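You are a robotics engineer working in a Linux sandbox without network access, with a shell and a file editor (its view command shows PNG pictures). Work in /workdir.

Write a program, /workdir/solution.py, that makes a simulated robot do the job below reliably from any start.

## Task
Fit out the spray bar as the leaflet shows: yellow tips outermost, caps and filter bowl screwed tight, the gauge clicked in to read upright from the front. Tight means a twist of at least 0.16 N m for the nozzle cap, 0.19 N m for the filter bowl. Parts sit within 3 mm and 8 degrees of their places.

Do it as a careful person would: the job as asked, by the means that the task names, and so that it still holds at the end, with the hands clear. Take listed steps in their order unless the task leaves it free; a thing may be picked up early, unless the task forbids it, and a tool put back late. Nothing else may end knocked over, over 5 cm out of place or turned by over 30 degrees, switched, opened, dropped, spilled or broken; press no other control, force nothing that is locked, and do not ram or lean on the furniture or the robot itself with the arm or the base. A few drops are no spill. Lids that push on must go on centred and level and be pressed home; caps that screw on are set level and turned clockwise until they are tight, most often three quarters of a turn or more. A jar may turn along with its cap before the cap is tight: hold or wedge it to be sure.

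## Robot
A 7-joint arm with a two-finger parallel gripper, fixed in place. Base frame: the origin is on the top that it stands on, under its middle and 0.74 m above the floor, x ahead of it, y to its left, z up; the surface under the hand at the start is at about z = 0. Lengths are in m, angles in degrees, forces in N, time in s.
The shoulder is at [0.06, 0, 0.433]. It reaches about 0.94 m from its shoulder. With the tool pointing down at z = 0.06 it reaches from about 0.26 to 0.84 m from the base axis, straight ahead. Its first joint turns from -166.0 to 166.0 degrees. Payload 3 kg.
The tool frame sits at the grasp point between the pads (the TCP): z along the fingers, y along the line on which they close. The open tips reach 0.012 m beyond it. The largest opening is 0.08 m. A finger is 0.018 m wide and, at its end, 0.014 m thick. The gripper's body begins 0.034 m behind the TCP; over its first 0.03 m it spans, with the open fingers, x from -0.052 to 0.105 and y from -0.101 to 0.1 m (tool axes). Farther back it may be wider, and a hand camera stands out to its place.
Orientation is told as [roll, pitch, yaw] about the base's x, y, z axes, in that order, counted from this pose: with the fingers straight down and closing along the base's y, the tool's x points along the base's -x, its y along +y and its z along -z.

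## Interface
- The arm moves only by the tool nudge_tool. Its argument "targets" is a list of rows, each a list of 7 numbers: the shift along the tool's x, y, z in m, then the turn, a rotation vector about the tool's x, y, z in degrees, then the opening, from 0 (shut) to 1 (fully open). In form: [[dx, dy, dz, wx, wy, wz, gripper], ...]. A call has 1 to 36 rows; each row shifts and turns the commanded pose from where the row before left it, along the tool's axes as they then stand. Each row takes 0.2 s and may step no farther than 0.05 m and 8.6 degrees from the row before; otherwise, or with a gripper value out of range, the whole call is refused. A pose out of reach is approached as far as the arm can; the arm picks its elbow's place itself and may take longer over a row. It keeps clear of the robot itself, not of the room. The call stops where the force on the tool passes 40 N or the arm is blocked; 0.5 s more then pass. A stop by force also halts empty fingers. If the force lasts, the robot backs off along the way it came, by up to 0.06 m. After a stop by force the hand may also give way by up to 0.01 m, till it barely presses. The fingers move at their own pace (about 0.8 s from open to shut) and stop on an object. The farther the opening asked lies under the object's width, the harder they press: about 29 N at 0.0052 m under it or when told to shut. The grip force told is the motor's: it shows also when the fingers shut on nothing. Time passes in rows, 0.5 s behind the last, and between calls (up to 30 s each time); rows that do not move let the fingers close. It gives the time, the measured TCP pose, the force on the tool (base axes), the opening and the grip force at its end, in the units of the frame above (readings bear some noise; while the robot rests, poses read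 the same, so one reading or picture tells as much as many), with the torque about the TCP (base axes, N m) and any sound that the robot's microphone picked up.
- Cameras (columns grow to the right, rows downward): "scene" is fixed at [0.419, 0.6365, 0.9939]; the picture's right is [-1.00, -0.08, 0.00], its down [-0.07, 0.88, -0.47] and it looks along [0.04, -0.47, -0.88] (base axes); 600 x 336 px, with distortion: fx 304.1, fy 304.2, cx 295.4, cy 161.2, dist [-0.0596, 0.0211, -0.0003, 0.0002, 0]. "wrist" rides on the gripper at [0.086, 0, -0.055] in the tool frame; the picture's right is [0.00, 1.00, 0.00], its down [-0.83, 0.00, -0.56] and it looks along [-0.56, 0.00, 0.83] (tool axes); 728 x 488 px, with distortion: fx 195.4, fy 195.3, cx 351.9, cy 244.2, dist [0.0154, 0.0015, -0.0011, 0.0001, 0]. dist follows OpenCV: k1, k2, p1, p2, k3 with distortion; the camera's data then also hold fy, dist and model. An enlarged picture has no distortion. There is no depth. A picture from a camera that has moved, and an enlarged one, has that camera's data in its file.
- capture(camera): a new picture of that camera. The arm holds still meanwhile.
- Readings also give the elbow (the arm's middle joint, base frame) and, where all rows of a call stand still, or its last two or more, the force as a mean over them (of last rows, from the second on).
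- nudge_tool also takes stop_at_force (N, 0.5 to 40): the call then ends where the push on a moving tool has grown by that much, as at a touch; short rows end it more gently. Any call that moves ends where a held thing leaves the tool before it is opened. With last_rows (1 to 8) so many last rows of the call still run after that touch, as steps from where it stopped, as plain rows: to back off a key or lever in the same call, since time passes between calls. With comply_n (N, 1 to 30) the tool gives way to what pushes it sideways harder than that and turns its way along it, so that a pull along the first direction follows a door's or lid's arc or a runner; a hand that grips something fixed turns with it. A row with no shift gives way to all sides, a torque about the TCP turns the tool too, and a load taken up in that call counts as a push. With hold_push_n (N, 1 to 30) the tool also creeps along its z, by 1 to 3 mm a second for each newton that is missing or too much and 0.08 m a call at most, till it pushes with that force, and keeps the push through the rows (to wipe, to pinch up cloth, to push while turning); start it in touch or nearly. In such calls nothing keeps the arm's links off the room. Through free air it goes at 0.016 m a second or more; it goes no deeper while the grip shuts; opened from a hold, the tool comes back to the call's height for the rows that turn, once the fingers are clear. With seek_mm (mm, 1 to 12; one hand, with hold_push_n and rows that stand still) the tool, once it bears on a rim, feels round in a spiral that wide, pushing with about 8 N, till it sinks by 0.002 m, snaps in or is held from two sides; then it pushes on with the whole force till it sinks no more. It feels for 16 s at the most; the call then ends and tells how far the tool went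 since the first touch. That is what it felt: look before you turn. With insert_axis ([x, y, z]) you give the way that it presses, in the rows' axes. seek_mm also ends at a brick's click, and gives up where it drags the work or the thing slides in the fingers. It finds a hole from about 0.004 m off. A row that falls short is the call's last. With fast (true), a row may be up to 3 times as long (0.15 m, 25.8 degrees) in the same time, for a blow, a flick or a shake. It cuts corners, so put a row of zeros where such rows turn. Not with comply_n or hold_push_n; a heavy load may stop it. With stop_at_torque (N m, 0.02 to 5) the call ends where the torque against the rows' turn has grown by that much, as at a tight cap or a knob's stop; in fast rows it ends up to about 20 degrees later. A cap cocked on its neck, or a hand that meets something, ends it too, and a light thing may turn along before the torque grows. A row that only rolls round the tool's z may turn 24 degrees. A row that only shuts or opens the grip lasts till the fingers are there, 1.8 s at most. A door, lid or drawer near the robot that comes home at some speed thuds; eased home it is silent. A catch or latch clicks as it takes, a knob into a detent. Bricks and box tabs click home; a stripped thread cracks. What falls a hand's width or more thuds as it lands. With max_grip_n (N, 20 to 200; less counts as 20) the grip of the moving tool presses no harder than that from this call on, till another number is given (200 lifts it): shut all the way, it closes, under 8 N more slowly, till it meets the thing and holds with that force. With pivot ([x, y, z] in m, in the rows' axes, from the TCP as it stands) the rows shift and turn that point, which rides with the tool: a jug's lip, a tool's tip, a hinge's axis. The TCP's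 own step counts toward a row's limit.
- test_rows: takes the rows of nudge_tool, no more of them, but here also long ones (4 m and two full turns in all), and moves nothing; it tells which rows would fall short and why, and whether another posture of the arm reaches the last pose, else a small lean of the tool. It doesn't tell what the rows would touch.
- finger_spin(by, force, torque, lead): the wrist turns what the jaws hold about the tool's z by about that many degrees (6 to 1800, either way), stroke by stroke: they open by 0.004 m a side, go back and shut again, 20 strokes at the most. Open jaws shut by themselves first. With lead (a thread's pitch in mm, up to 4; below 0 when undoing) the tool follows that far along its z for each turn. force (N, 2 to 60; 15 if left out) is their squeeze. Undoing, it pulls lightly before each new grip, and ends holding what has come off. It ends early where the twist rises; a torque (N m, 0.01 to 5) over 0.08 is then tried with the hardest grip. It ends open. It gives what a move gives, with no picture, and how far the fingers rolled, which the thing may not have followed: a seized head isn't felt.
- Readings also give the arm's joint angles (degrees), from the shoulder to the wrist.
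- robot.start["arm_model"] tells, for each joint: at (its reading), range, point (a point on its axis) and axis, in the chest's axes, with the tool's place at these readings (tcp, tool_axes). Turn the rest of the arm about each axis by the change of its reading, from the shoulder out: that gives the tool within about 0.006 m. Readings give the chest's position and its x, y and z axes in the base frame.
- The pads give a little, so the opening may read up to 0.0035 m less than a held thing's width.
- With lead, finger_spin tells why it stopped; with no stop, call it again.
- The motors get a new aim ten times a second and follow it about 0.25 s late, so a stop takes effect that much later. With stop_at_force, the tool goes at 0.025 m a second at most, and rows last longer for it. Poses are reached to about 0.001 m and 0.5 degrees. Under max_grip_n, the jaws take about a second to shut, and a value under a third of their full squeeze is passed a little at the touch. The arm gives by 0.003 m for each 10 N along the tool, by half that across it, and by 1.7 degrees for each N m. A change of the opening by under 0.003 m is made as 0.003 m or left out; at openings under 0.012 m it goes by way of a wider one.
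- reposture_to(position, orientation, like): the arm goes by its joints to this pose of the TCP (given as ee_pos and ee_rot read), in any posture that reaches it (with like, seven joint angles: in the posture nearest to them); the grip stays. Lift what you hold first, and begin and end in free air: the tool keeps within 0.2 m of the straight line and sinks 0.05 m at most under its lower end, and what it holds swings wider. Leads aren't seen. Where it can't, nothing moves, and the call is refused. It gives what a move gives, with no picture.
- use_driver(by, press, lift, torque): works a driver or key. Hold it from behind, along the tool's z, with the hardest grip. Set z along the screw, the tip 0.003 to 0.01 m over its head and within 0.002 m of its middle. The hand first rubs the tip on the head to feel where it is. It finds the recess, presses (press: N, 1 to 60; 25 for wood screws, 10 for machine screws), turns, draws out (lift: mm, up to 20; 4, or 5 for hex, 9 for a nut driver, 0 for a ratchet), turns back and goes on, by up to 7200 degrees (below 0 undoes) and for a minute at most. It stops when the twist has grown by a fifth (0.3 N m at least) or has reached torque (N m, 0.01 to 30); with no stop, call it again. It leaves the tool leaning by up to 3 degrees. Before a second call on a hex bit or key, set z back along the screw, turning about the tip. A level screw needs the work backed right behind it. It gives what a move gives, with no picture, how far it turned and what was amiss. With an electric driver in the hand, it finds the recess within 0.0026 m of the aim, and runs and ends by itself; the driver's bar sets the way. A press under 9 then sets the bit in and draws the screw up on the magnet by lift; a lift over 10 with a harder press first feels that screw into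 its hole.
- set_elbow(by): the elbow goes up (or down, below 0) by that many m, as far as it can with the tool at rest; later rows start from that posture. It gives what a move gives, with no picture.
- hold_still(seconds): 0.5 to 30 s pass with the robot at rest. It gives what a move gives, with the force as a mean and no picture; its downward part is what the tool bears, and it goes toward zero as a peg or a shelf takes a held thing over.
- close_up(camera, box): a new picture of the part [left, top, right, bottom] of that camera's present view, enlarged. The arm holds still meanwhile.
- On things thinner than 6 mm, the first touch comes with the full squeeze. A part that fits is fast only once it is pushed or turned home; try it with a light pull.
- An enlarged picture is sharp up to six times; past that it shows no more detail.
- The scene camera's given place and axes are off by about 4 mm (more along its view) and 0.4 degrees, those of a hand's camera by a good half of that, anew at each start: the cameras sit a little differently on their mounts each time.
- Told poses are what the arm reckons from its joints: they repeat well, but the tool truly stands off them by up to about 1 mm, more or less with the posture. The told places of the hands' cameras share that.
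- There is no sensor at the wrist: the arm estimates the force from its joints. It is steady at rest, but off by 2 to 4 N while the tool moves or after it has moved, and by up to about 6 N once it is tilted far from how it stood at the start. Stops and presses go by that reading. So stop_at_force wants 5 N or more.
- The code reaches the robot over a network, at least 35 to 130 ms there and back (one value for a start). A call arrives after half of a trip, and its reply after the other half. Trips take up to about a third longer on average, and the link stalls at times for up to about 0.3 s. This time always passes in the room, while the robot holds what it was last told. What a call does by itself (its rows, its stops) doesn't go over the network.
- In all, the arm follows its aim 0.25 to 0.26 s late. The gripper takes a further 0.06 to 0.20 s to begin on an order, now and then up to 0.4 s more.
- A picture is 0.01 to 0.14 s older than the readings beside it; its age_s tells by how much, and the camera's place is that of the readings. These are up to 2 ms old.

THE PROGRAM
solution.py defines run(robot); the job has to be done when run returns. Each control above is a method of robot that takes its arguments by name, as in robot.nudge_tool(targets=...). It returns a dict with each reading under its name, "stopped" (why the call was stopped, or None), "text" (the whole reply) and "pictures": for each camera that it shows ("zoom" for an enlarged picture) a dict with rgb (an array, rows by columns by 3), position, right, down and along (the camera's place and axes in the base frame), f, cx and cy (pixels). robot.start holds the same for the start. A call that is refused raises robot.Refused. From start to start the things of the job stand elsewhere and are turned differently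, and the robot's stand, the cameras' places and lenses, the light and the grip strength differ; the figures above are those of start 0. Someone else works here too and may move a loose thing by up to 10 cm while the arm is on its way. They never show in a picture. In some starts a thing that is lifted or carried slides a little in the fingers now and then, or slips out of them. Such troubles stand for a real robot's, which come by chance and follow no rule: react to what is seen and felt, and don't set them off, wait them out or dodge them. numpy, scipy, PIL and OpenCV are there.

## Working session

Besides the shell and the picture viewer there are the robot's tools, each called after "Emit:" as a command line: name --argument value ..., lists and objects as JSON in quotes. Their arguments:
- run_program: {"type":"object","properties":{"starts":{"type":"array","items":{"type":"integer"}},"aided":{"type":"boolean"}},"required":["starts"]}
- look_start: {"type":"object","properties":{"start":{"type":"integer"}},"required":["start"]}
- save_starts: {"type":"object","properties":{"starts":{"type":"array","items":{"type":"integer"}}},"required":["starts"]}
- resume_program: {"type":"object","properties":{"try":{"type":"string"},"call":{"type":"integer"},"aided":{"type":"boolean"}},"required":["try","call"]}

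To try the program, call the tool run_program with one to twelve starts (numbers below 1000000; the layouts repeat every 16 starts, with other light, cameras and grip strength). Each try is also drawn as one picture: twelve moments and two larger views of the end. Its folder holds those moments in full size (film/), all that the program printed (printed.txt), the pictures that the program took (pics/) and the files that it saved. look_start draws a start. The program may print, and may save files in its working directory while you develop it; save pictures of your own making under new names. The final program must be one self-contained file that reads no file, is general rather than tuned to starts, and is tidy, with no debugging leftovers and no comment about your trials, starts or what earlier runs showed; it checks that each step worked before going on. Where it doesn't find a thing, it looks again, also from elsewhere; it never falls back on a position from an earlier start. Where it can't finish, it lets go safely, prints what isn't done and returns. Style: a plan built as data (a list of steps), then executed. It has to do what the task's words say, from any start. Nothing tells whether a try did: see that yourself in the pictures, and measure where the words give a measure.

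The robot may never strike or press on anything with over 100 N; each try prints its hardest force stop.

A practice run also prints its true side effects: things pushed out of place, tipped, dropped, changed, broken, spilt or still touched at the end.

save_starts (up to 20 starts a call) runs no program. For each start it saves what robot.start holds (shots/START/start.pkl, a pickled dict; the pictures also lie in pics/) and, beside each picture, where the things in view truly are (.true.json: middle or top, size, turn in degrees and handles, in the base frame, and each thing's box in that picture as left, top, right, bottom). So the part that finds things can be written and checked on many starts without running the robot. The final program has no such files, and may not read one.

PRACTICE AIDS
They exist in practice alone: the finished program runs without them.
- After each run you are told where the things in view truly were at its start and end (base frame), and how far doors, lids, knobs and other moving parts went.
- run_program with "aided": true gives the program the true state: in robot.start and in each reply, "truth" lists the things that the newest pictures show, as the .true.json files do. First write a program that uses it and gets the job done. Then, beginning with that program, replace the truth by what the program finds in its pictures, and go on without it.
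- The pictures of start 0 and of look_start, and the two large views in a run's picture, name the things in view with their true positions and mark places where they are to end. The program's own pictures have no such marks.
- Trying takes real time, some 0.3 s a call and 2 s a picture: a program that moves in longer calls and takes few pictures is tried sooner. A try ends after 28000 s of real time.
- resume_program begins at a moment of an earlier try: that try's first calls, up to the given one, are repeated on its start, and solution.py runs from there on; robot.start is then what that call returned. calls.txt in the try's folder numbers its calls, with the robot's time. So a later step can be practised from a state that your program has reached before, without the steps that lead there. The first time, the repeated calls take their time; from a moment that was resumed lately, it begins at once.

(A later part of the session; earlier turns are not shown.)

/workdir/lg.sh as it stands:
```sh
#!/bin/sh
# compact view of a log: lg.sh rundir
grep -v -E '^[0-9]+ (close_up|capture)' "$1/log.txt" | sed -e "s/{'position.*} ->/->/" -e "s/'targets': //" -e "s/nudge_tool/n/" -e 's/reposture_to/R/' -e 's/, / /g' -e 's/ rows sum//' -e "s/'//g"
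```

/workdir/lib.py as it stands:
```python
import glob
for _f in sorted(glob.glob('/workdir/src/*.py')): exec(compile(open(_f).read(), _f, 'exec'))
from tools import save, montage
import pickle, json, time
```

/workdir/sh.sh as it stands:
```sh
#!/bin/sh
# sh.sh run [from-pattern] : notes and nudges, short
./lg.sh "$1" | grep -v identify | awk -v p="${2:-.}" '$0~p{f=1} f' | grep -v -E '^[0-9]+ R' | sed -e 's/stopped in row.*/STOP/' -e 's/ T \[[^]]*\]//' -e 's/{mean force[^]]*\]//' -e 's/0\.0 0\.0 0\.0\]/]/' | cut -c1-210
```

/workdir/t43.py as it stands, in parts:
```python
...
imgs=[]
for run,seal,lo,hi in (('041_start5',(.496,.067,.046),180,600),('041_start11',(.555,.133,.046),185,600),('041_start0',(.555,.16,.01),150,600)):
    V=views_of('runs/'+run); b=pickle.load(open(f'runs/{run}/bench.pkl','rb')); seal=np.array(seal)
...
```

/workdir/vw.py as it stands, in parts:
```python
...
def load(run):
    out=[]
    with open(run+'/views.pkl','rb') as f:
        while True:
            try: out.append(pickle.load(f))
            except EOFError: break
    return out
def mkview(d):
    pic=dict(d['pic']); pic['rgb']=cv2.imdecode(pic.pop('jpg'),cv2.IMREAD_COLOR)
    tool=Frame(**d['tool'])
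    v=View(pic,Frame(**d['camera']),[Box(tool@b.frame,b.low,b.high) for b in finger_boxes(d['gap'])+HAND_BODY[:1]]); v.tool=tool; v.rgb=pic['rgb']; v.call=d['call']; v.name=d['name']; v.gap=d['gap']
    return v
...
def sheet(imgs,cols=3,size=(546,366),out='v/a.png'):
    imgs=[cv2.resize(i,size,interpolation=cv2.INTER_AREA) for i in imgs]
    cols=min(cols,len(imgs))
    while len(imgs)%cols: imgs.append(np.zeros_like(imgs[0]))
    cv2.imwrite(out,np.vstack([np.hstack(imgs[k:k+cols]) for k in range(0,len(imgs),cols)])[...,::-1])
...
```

View /workdir/v/a.png

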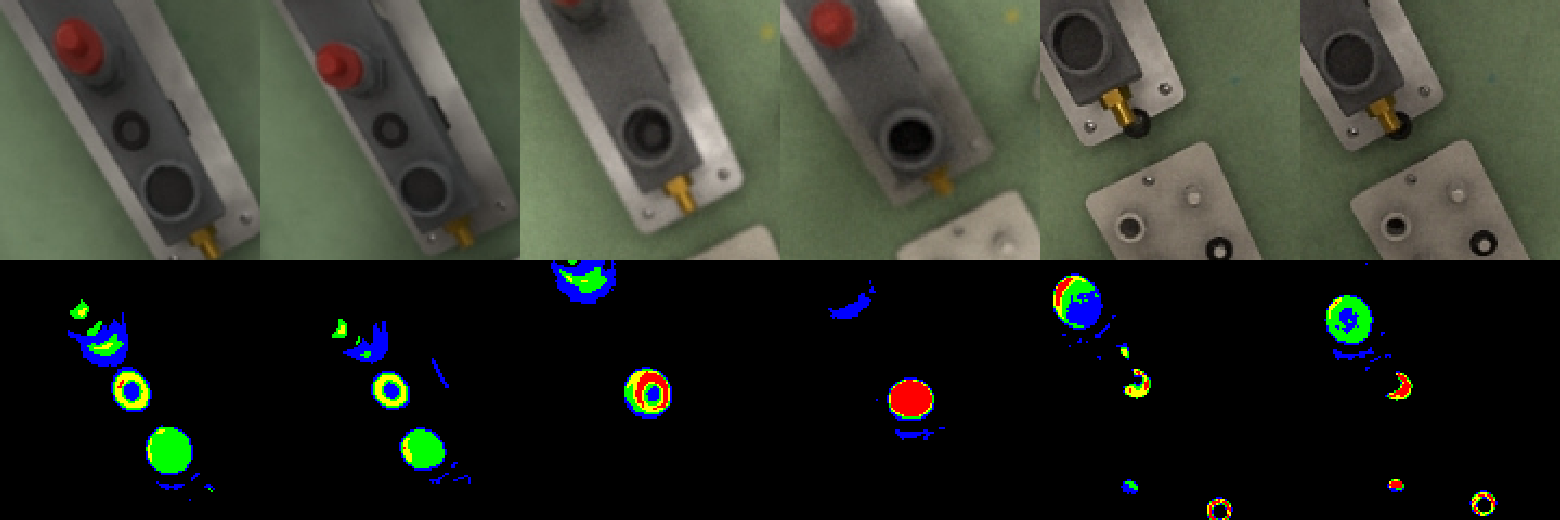

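```bash
cd /workdir && cat > rg.sh <<'EOF'
#!/bin/sh
# rg.sh run from to [width] : short log between two calls
./sh.sh "runs/$1" | awk -v a=$2 -v b=$3 '$1+0>=a {f=1} $1+0>b{f=0} f' | sed -e 's/ q\[[^]]*\]//' -e 's/stop_at_force/sf/' -e 's/{*stops so far.*//' | cut -c1-${4:-165}
EOF
chmod +x rg.sh; ./rg.sh 041_start0 2140 2204 | grep -v -E "notice|look_at|inspect|search|recover|Sred"; echo; ./rg.sh 041_start0 2252 2266
```

```text
2142 n {1 [0.0 0.0 0.0 ] g 19.5} -> 2918.4 [0.6666 0.2663 0.0184] [0.0 0.1 -148.9] F [-1.9 2.7 0.1] gap 0.0198 0.7   } 
2143 n {2 [0.0 -0.0 -10.0 ] g 19.5 sf: 18} -> 2919.4 [0.6666 0.2663 0.0292] [0.0 0.1 -148.9] F [-0.5 2.0 -1.7] gap 0.0198 1.9    
2144 n {1 [0.0 0.0 0.0 ] g 19.5} -> 2920.3 [0.6664 0.2662 0.0289] [0.0 0.1 -148.9] F [-0.5 1.9 -1.7] gap 0.0198 1.0   } 
2145 n {3 [0.1 -0.0 -55.6 ] g 19.5} -> 2921.5 [0.6659 0.2655 0.0841] [0.0 0.1 -148.9] F [-1.1 2.5 -3.0] gap 0.0198 0.9    
  # measure_load like 0.92 d[0.1 -0.4 66.2] P[5.1 -0.5 12.1]ax[0.002 -0.0 -1.0] lean -0.1 tilt 0.0 TRUE none
  # way_to_socket (port 3) -> None 
  # > set_down ()
  # > lower (Way(at [524.1 283.1 13.0] h31 l-0 hov[0.0 0.0 72.0] c0.00) [0.52 0.28 0.0])
  # measure_load like 0.92 d[-122.4 -86.4 66.9] P[5.1 -0.5 12.1]ax[0.002 -0.0 -1.0] lean -0.1 tilt 0.3 TRUE none
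2147 n {7 [-0.1 0.0 66.0 ] g 19.5 sf: 10} -> 2930.3 [0.524 0.283 0.0196] [0.1 -0.2 31.0] F [-0.6 3.0 0.3] gap 0.0195 0.0    
2148 n {4 [-0.0 0.0 7.0 ] g 19.5 sf: 6} -> 2931.7 [0.5241 0.2828 0.0132] [0.1 -0.2 30.9] F [-1.2 2.1 0.8] gap 0.0192 0.0    
2149 n {1 [0.0 0.0 0.0 ] g 38.0} -> 2932.9 [0.5241 0.2832 0.0131] [0.0 -0.3 31.0] F [-2.1 2.2 2.4] gap 0.0382 0.0   } 
2150 n {1 [0.0 0.0 -7.0 ] g 38.0} -> 2933.8 [0.5241 0.2829 0.0197] [0.0 -0.2 30.9] F [-0.3 3.1 -1.7] gap 0.0382 0.0    
2151 n {4 [0.1 0.0 -66.0 ] g 38.0} -> 2935.2 [0.5243 0.2834 0.0857] [0.1 -0.2 30.9] F [-1.7 1.9 -1.3] gap 0.0382 0.1    
  # choose (seal port 3) -> (sealP[563.7 275.8 0.4] Way(at [564.1 276.1 14.6] h40 l-10 hov[0.0 0.0 72.0] c0.04)) 6.8s
  # > take (sealP[563.7 275.8 0.4] Way(at [564.1 276.1 14.6] h40 l-10 hov[0.0 0.0 72.0] c0.04))
2160 n {1 [0.0 0.0 0.0 ] g 32.0} -> 2951.3 [0.3793 -0.0478 0.1353] [0.1 0.0 -9.9] F [1.6 3.5 0.2] gap 0.0322 0.0   } 
  # locate SdarkP[563.7 275.8 0.4]->(P[563.4 275.6 0.1] 1) TRUE seal d[-0.4 -0.6 -0.1] tilt 0 yaw -80.0
2167 n {1 [0.4 0.0 0.1 ] g 32.0} -> 2958.7 [0.5639 0.2762 0.086] [-0.2 10.0 39.8] F [-2.4 0.2 -0.2] gap 0.0322 0.1    
2168 n {7 [-10.7 0.0 60.7 ] g 32.0 sf: 10} -> 2961.8 [0.5632 0.2756 0.024] [-0.2 10.0 39.8] F [-1.7 3.0 0.0] gap 0.0322 0.0    
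2169 n {3 [-1.7 0.0 9.8 ] g 32.0 sf: 10} -> 2963.0 [0.5635 0.2754 0.014] [-0.2 10.0 39.8] F [-3.1 1.5 0.3] gap 0.0322 0.1    
  # locate SdarkP[563.4 275.6 0.1]->(P[564.9 275.2 0.1] 0) TRUE none
2172 n {2 [1.7 0.0 -9.8 ] g 32.0} -> 2965.4 [0.5633 0.2751 0.0243] [-0.2 10.0 39.8] F [-2.9 3.0 -0.7] gap 0.0322 0.0    
2173 n {4 [10.7 0.0 -60.7 ] g 32.0} -> 2966.9 [0.5638 0.2751 0.0862] [-0.2 9.9 39.8] F [-2.2 2.7 -2.0] gap 0.0322 0.0    
  # !! TROUBLE in take the seal is no longer where it was
2174 hold_still {seconds: 2.0} -> 2969.5 [0.5638 0.2751 0.0859] [-0.2 10.0 39.8] F [-2.2 2.7 -2.0] gap 0.0322 0.1   } 
2176 n {1 [0.0 0.0 0.0 ] g 80.0} -> 2972.1 [0.5636 0.2754 0.2199] [0.0 15.0 28.7] F [-2.4 3.0 -2.0] gap 0.0796 0.0   } 
  # choose (seal port 3) -> (sealP[491.6 241.8 -0.6] Way(at [492.0 242.2 14.6] h50 l-10 hov[0.0 0.0 73.0] c0.07)) 7.3s
  # > take (sealP[491.6 241.8 -0.6] Way(at [492.0 242.2 14.6] h50 l-10 hov[0.0 0.0 73.0] c0.07))
2184 n {1 [0.0 0.0 0.0 ] g 32.0} -> 2988.1 [0.3798 -0.0479 0.1351] [0.2 0.0 -9.9] F [-0.7 1.6 -2.0] gap 0.0317 0.0   } 
  # locate SdarkP[491.6 241.8 -0.6]->(P[490.9 242.2 -0.1] 1) TRUE seal d[-0.9 -1.2 0.1] tilt 0 yaw -78.0
2191 n {1 [0.2 0.8 0.0 ] g 32.0} -> 2995.8 [0.4918 0.2421 0.0872] [-0.2 10.1 50.0] F [-1.5 3.6 -3.4] gap 0.0317 0.1    
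2192 n {7 [-10.9 0.0 61.7 ] g 32.0 sf: 10} -> 2998.9 [0.4912 0.2425 0.0245] [-0.2 10.2 50.1] F [-3.3 3.9 0.3] gap 0.0317 0.0    
2193 n {3 [-1.7 0.0 9.8 ] g 32.0 sf: 10} -> 3000.2 [0.4916 0.2429 0.0147] [-0.2 10.1 50.1] F [-3.8 1.3 0.3] gap 0.0317 0.0    
  # locate SdarkP[490.9 242.2 -0.1]->(P[490.3 242.0 0.4] 1) TRUE seal d[-0.3 -1.0 -0.4] tilt 0 yaw -78.0
2196 n {1 [0.0 0.0 0.0 ] g 19.5} -> 3003.2 [0.4916 0.2429 0.0147] [-0.2 10.1 50.1] F [-3.1 1.2 1.0] gap 0.0195 0.0   } 
2197 n {2 [1.7 0.0 -9.8 ] g 19.5 sf: 18} -> 3004.2 [0.4917 0.2428 0.0245] [-0.2 10.1 50.1] F [-2.3 1.6 -1.3] gap 0.0195 0.0    
2198 n {1 [0.0 0.0 0.0 ] g 19.5} -> 3005.1 [0.4918 0.2428 0.0243] [-0.2 10.1 50.1] F [-2.3 1.7 -1.2] gap 0.0195 0.0   } 
2199 n {4 [10.9 0.0 -61.7 ] g 19.5} -> 3006.5 [0.4912 0.2429 0.0869] [-0.2 10.1 50.1] F [-1.4 2.4 -1.2] gap 0.0195 0.0    
  # !! TROUBLE in measure_load the seal was not seen in the fingers
2202 hold_still {seconds: 2.0} -> 3010.7 [0.4914 0.243 0.0868] [-0.2 10.1 50.1] F [-1.3 2.4 -1.1] gap 0.0195 0.1   } 
  # way_to_socket (port 3) -> Way(at [380.4 -47.1 96.2] h20 l-10 hov[9.0 3.0 27.0] c0.15) 
  # > put (port 3 Way(at [380.4 -47.1 96.2] h20 l-10 hov[9.0 3.0 27.0] c0.15))
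  # !! TROUBLE in measure_load the seal was not seen in the fingers

2259 n {2 [7.1 -1.7 13.4 0.0 -0.0 -0.0] g 19.5} -> 3088.7 [0.3778 -0.0509 0.111] [0.3 9.8 -70.0] F [-2.8 1.7 -1.2] gap 0.0185 2.2    
2260 n {3 [-1.3 0.0 7.9 ] g 19.5 sf: 7.0} -> 3090.0 [0.3782 -0.0497 0.1033] [0.3 9.8 -69.9] F [-2.5 1.3 0.0] gap 0.0195 6.3    
2261 n {9 [-1.7 0.0 10.0 ] g 19.5 sf: 7.0} -> 3090.9 [0.3782 -0.0504 0.1008] [0.3 9.8 -69.9] F [-1.8 0.9 0.3] gap 0.0198 28.6 STOP
2262 n {7 [-1.3 -0.0 7.6 0.3 -0.1 0.1] g 19.5 sf: 7.0} -> 3093.0 [0.378 -0.0508 0.0965] [0.3 9.8 -69.9] F [-0.8 1.1 0.7] gap 0.0198 28.0 STOP
2263 n {3 [-0.6 -0.0 3.3 0.3 -0.1 0.1] g 19.5 sf: 7.0} -> 3094.2 [0.378 -0.051 0.0964] [-0.1 9.8 -70.0] F [-1.6 1.4 0.0] gap 0.0198 28.1 STOP
  # push_down (F[378.3 -50.3 96.2] h290.0 7) -> 0.00019 
2264 n {1 [0.0 0.0 0.0 ] g 32.0} -> 3095.3 [0.378 -0.051 0.0963] [-0.1 9.8 -70.0] F [-1.8 1.3 -0.3] gap 0.0317 0.1   } 
2265 n {2 [2.5 -0.0 -14.6 ] g 32.0} -> 3096.3 [0.3781 -0.0506 0.1117] [-0.1 9.8 -70.1] F [-3.3 2.8 -1.8] gap 0.0317 0.0    
2266 n {1 [-7.8 -0.0 -13.5 ] g 32.0} -> 3097.2 [0.3817 -0.0598 0.1227] [-0.1 9.8 -70.0] F [-3.5 1.6 -2.0] gap 0.0317 0.1    
  # locate SdarkP[377.7 -48.9 82.0]->(P[377.9 -48.4 84.2]ax[-0.005 0.006 1.0] 1) TRUE seal d[-0.9 0.4 -5.7] tilt 0 yaw -155.0
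  # > fit (strainer port 4)
  # > search (strainer)
  # choose (strainer port 4) -> (strainerP[833.4 140.4 -1.4] Way(at [832.3 140.2 37.9] h10 l20 hov[0.0 0.0 73.0] c0.00)) 5.8s
  # > take (strainerP[833.4 140.4 -1.4] Way(at [832.3 140.2 37.9] h10 l20 hov[0.0 0.0 73.0] c0.00))
```

```bash
cd /workdir && ./rg.sh 041_start11 1478 1532 | grep -v -E "notice|look_at|inspect|search|recover"; python - <<'EOF'
from vw import *
imgs=[]
for run,calls in (('041_start0',(2143,2172,2201)),('041_start11',(1495,1510,1518))):
    D=load('runs/'+run); V={d['call']:d for d in D if 'pic' in d}
    for c in calls:
        k=min(V,key=lambda x:abs(x-c)); v=mkview(V[k]); img=(255*(v.rgb/255.)**.7).astype(np.uint8)
        cv2.putText(img,f"{run[-7:]} {k} {V[k]['name']}",(5,22),0,.75,(255,255,255),2); imgs.append(img)
sheet(imgs,3,(485,325))
EOF
```

```text
1480 n {1 [-1.1 0.2 -0.4 ] g 32.0} -> 2017.3 [0.6771 0.3238 0.0855] [0.2 20.0 129.9] F [0.4 -0.6 2.7] gap 0.0315 0.1    
1481 n {7 [-20.7 0.0 56.8 ] g 32.0 sf: 10} -> 2020.3 [0.6773 0.3237 0.0259] [0.1 20.0 129.9] F [0.9 0.1 1.7] gap 0.0315 0.0    
1482 n {3 [-3.4 0.0 9.4 ] g 32.0 sf: 10} -> 2021.5 [0.6774 0.3238 0.0165] [0.0 20.0 129.8] F [-0.3 -0.2 5.1] gap 0.0315 0.0    
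  # locate SdarkP[678.0 322.9 1.2]->(P[677.6 323.4 1.5] 0.767) TRUE seal d[-0.6 -0.4 1.5] tilt 17 yaw -98.0
1485 n {1 [-0.6 -0.1 -0.2 ] g 32.0 sf: 10} -> 2023.5 [0.6772 0.3243 0.0164] [0.0 20.0 129.8] F [0.9 -0.9 4.9] gap 0.0315 0.0    
1486 n {1 [0.0 0.0 0.0 ] g 19.5} -> 2024.7 [0.6759 0.3246 0.0159] [-0.1 20.0 129.8] F [0.8 1.2 2.4] gap 0.0184 2.6   } 
1487 n {2 [3.4 0.0 -9.4 ] g 19.5 sf: 18} -> 2025.7 [0.6767 0.3247 0.0256] [-0.1 20.0 129.8] F [1.0 -0.6 1.1] gap 0.0184 2.7    
1488 n {1 [0.0 0.0 0.0 ] g 19.5} -> 2026.5 [0.6768 0.3246 0.0256] [-0.1 20.0 129.8] F [0.9 -0.7 1.1] gap 0.0184 3.0   } 
1489 n {4 [20.7 0.0 -56.8 ] g 19.5} -> 2027.8 [0.6764 0.3245 0.0859] [-0.1 20.0 129.8] F [-0.5 -0.3 1.3] gap 0.0184 2.1    
  # measure_load like 0.43 d[1.0 -1.2 0.4] P[-4.1 -0.0 11.3]ax[0.342 0.0 -0.94] lean -20.0 tilt 0.1 TRUE seal d[0.3 -1.6 1.2] tilt 27 yaw -98.0
  # way_to_socket (port 3) -> Way(at [413.3 -11.9 94.1] h340 l-20 hov[14.0 -5.0 27.0] c0.11) 
  # > put (port 3 Way(at [413.3 -11.9 94.1] h340 l-20 hov[14.0 -5.0 27.0] c0.11))
  # !! TROUBLE in measure_load the seal was not seen in the fingers
1496 hold_still {seconds: 2.0} -> 2037.6 [0.4275 -0.0169 0.1212] [0.2 20.0 -20.0] F [0.4 0.6 1.1] gap 0.0184 2.8   } 
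  # way_to_socket (port 3) -> Way(at [413.3 -11.9 94.1] h20 l-20 hov[14.0 5.0 27.0] c0.13) 
  # > put (port 3 Way(at [413.3 -11.9 94.1] h20 l-20 hov[14.0 5.0 27.0] c0.13))
  # !! TROUBLE in measure_load the seal was not seen in the fingers
1500 hold_still {seconds: 2.0} -> 2043.3 [0.4271 -0.0065 0.121] [0.3 19.9 20.1] F [0.4 0.7 1.4] gap 0.0184 2.1   } 
  # way_to_socket (port 3) -> Way(at [413.3 -11.9 94.1] h310 l-20 hov[10.0 -11.0 27.0] c0.28) 
  # > put (port 3 Way(at [413.3 -11.9 94.1] h310 l-20 hov[10.0 -11.0 27.0] c0.28))
  # measure_load like 0.50 d[0.3 -0.9 -0.0] P[-3.9 -0.0 11.7]ax[0.339 0.0 -0.941] lean -19.8 tilt 0.3 TRUE seal d[-0.4 0.2 2.1] tilt 28 yaw 83.0
  # locate SredP[413.3 -11.9 50.0]->(P[413.0 -11.2 49.9] 1) TRUE strainer d[-1.0 -0.8 0.6] tilt 0 yaw -175.0
1507 n {3 [10.5 0.2 16.3 -0.0 -0.2 0.0] g 19.5} -> 2050.3 [0.413 -0.0112 0.1092] [-0.2 20.0 -49.9] F [-0.4 1.9 2.1] gap 0.0184 2.2    
1508 n {3 [-2.7 0.0 7.5 ] g 19.5 sf: 7.0} -> 2051.5 [0.4131 -0.011 0.1011] [-0.2 20.0 -49.9] F [-1.0 0.7 1.4] gap 0.0191 4.3    
1509 n {9 [-3.4 0.0 9.5 ] g 19.5 sf: 7.0} -> 2053.4 [0.4138 -0.0112 0.098] [-0.2 20.0 -49.8] F [-0.8 0.9 2.6] gap 0.0196 25.6 STOP
1510 n {6 [-2.3 0.0 6.4 -0.3 -0.2 0.2] g 19.5 sf: 7.0} -> 2054.7 [0.4138 -0.0113 0.098] [-0.2 20.0 -49.9] F [-0.8 1.1 2.4] gap 0.0196 25.6 STOP
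  # push_down (F[413.2 -11.4 94.3] h310.0 7) -> 0.00367 
1511 n {1 [0.0 0.0 0.0 ] g 32.0} -> 2055.6 [0.4137 -0.0113 0.0979] [-0.2 20.0 -50.4] F [-0.9 1.0 1.4] gap 0.0315 0.1   } 
1512 n {2 [3.8 -0.0 -10.4 ] g 32.0} -> 2056.6 [0.4135 -0.0118 0.1087] [-0.2 20.0 -50.4] F [-0.2 0.5 0.4] gap 0.0315 0.1    
1513 n {1 [-10.0 -0.1 -16.4 ] g 32.0} -> 2057.4 [0.423 -0.0227 0.1206] [-0.2 20.0 -50.3] F [-1.6 0.3 0.0] gap 0.0315 0.0    
  # locate SdarkP[413.0 -11.2 82.0]->(P[412.8 -10.5 84.5]ax[-0.018 0.017 1.0] 0) TRUE seal d[-0.7 -0.6 -0.0] tilt 21 yaw 84.0
  # locate SdarkP[413.0 -11.2 82.0]->(P[412.6 -11.1 82.2]ax[-0.028 0.011 1.0] 0) TRUE seal d[-0.5 0.1 2.3] tilt 21 yaw 84.0
  # > lift_off (sealP[413.0 -11.2 82.0] Way(at [413.3 -11.9 94.1] h310 l-20 hov[10.0 -11.0 27.0] c0.28))
1522 n {3 [10.0 0.0 16.4 ] g 32.0} -> 2066.1 [0.4137 -0.0118 0.1089] [-0.1 19.9 -50.1] F [0.5 0.1 1.5] gap 0.0315 0.0    
1523 n {3 [-2.4 0.0 6.6 ] g 32.0 sf: 7} -> 2067.2 [0.4134 -0.0117 0.1023] [-0.1 20.0 -50.1] F [0.5 -0.1 1.6] gap 0.0315 0.0    
1524 n {1 [0.0 0.0 0.0 ] g 19.5} -> 2068.2 [0.4135 -0.0117 0.1023] [-0.1 20.0 -50.1] F [0.6 -0.1 1.9] gap 0.0198 1.0   } 
1525 n {2 [2.4 -0.0 -6.6 ] g 19.5 sf: 18} -> 2069.2 [0.4133 -0.0116 0.1087] [-0.1 19.9 -50.1] F [-0.1 0.7 0.7] gap 0.0196 0.0    
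1526 n {1 [0.0 0.0 0.0 ] g 19.5} -> 2069.9 [0.4133 -0.0116 0.1086] [-0.1 20.0 -50.1] F [-0.1 0.8 0.7] gap 0.0196 0.0   } 
1527 n {1 [-10.0 -0.0 -16.4 ] g 19.5} -> 2070.7 [0.4233 -0.0233 0.121] [-0.1 20.0 -50.1] F [-1.0 1.5 -0.2] gap 0.0196 0.0    
  # !! TROUBLE in put the seal is not in its place
1528 hold_still {seconds: 2.0} -> 2073.3 [0.4234 -0.0237 0.1211] [-0.1 20.0 -50.1] F [-0.9 1.4 0.1] gap 0.0196 0.0   } 
  # way_to_socket (port 3) -> None 
  # > set_down ()
  # > lower (Way(at [360.6 140.2 15.4] h20 l-20 hov[0.0 0.0 72.0] c0.03) [0.36 0.14 0.0])
  # measure_load like 1.00 d[-7.5 -160.3 24.6] P[-3.6 0.0 11.8]ax[0.342 -0.002 -0.94] lean -20.0 tilt 0.2 TRUE none
1531 n {7 [-22.6 0.1 62.0 ] g 19.5 sf: 10} -> 2079.9 [0.3603 0.1403 0.0213] [-0.1 20.2 19.7] F [0.4 1.5 2.1] gap 0.0196 0.1    
1532 n {4 [-2.4 0.0 6.6 ] g 19.5 sf: 6} -> 2081.3 [0.3604 0.1405 0.0146] [-0.1 20.2 19.7] F [0.3 0.9 3.1] gap 0.0196 0.1    
```

View /workdir/v/a.png

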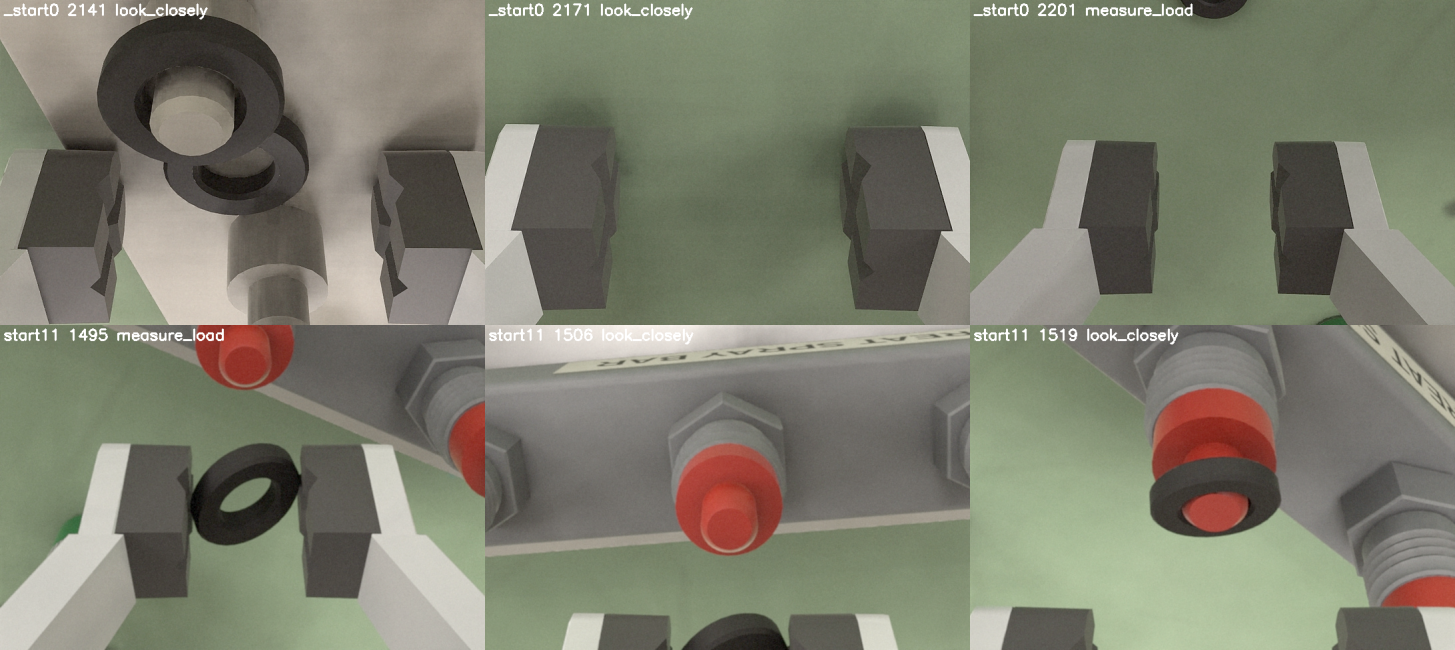

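```bash
cd /workdir && grep -h REFUSED runs/041*/log.txt | sed 's/.*} //' | cut -c1-200 | sed 's/[0-9.]\+/N/g' | sort | uniq -c; grep -h -B3 "look_at the arm has no free route" runs/041*/log.txt | grep -E "> look_at" | sort | cut -c1-70 | awk 'NR%3==0' | head -12; grep -c "not seen in the fingers" runs/03[45]*/log.txt | grep -v ":0"; grep -h "measure_load like" runs/03[45]*/log.txt runs/041*/log.txt | grep "TRUE seal" | awk '{print substr($4,1,3)}' | sort | uniq -c
```

```text
     65 it found no way there; nothing moved
  # > look_at ([-0.009, 0.006, 0.0] 0.24)
  # > look_at ([-0.029, 0.007, 0.0] 0.24)
  # > look_at ([0.004, 0.013, 0.0] 0.24)
  # > look_at ([0.006, 0.013, 0.0] 0.24)
  # > look_at ([0.028, 0.006, 0.0] 0.24)
      1 0.4
      3 0.5
      1 0.6
     10 0.7
     10 0.8
     42 0.9
     65 1.0
```

```bash
cd /workdir && grep -h "measure_load like" runs/03[45]*/log.txt | awk '{k="?"; for(i=1;i<=NF;i++) if($i=="TRUE") k=$(i+1); print k, substr($4,1,3)}' | sort | uniq -c | awk '{a[$2]=a[$2] " " $3 ":" $1} END{for(k in a) print k, a[k]}'; sed -n 1,119p src/a_geometry.py | grep -E "^(def|class|[A-Z]|from|import|    def)"
```

```text
none  0.4:2 0.5:3 0.6:10 0.7:12 0.8:6 0.9:10 1.0:35
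gauge  0.4:1 0.5:1 0.6:1 0.7:1 0.8:1 0.9:3 1.0:6
cap  0.4:3 0.5:5 0.6:3 0.7:3 0.8:23 0.9:43 1.0:18
strainer  0.6:1 0.7:1 0.8:26 0.9:73
tip  0.3:1 0.6:1 0.7:1 0.9:14 1.0:76
element  0.5:1 0.7:8 0.8:6 0.9:25 1.0:7
seal  0.5:2 0.7:8 0.8:10 0.9:28 1.0:48
bowl  0.3:1 0.5:1 0.6:1 0.7:2 0.8:2 0.9:1 1.0:2
?  0.6:1 0.7:1 0.8:5 0.9:1 1.0:7
from collections import Counter
from contextlib import contextmanager, suppress
from dataclasses import dataclass, replace
import cv2
import numpy as np
from scipy import ndimage
from scipy.sparse.csgraph import dijkstra
from scipy.spatial.transform import Rotation
MM = 1e-3
UP = np.array([0., 0., 1.])
TOOL_DOWN = np.diag([-1., 1., -1.])
class Trouble(Exception):
def unit(vector):
def turn(rotation_vector):
def angle_between(a, b):
def bearing(vector):
def level(heading):
def tool_axes(heading, lean=0.):
def lattice(*ranges):
class Frame:
    def on_bench(x, y, heading):
    def outer(self, points):
    def inner(self, points):
    def __matmul__(self, other):
    def inverse(self):
    def shifted(self, by):
BASE = Frame(np.zeros(3), np.eye(3))
class Pose:
    def at(self, height):
    def outer(self, frame):
    def inner(self, frame):
    def is_lying(self):
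class Box:
    def __init__(self, frame, low, high):
    def distance(self, points):
    def hides(self, eye, points, margin=0.):
```

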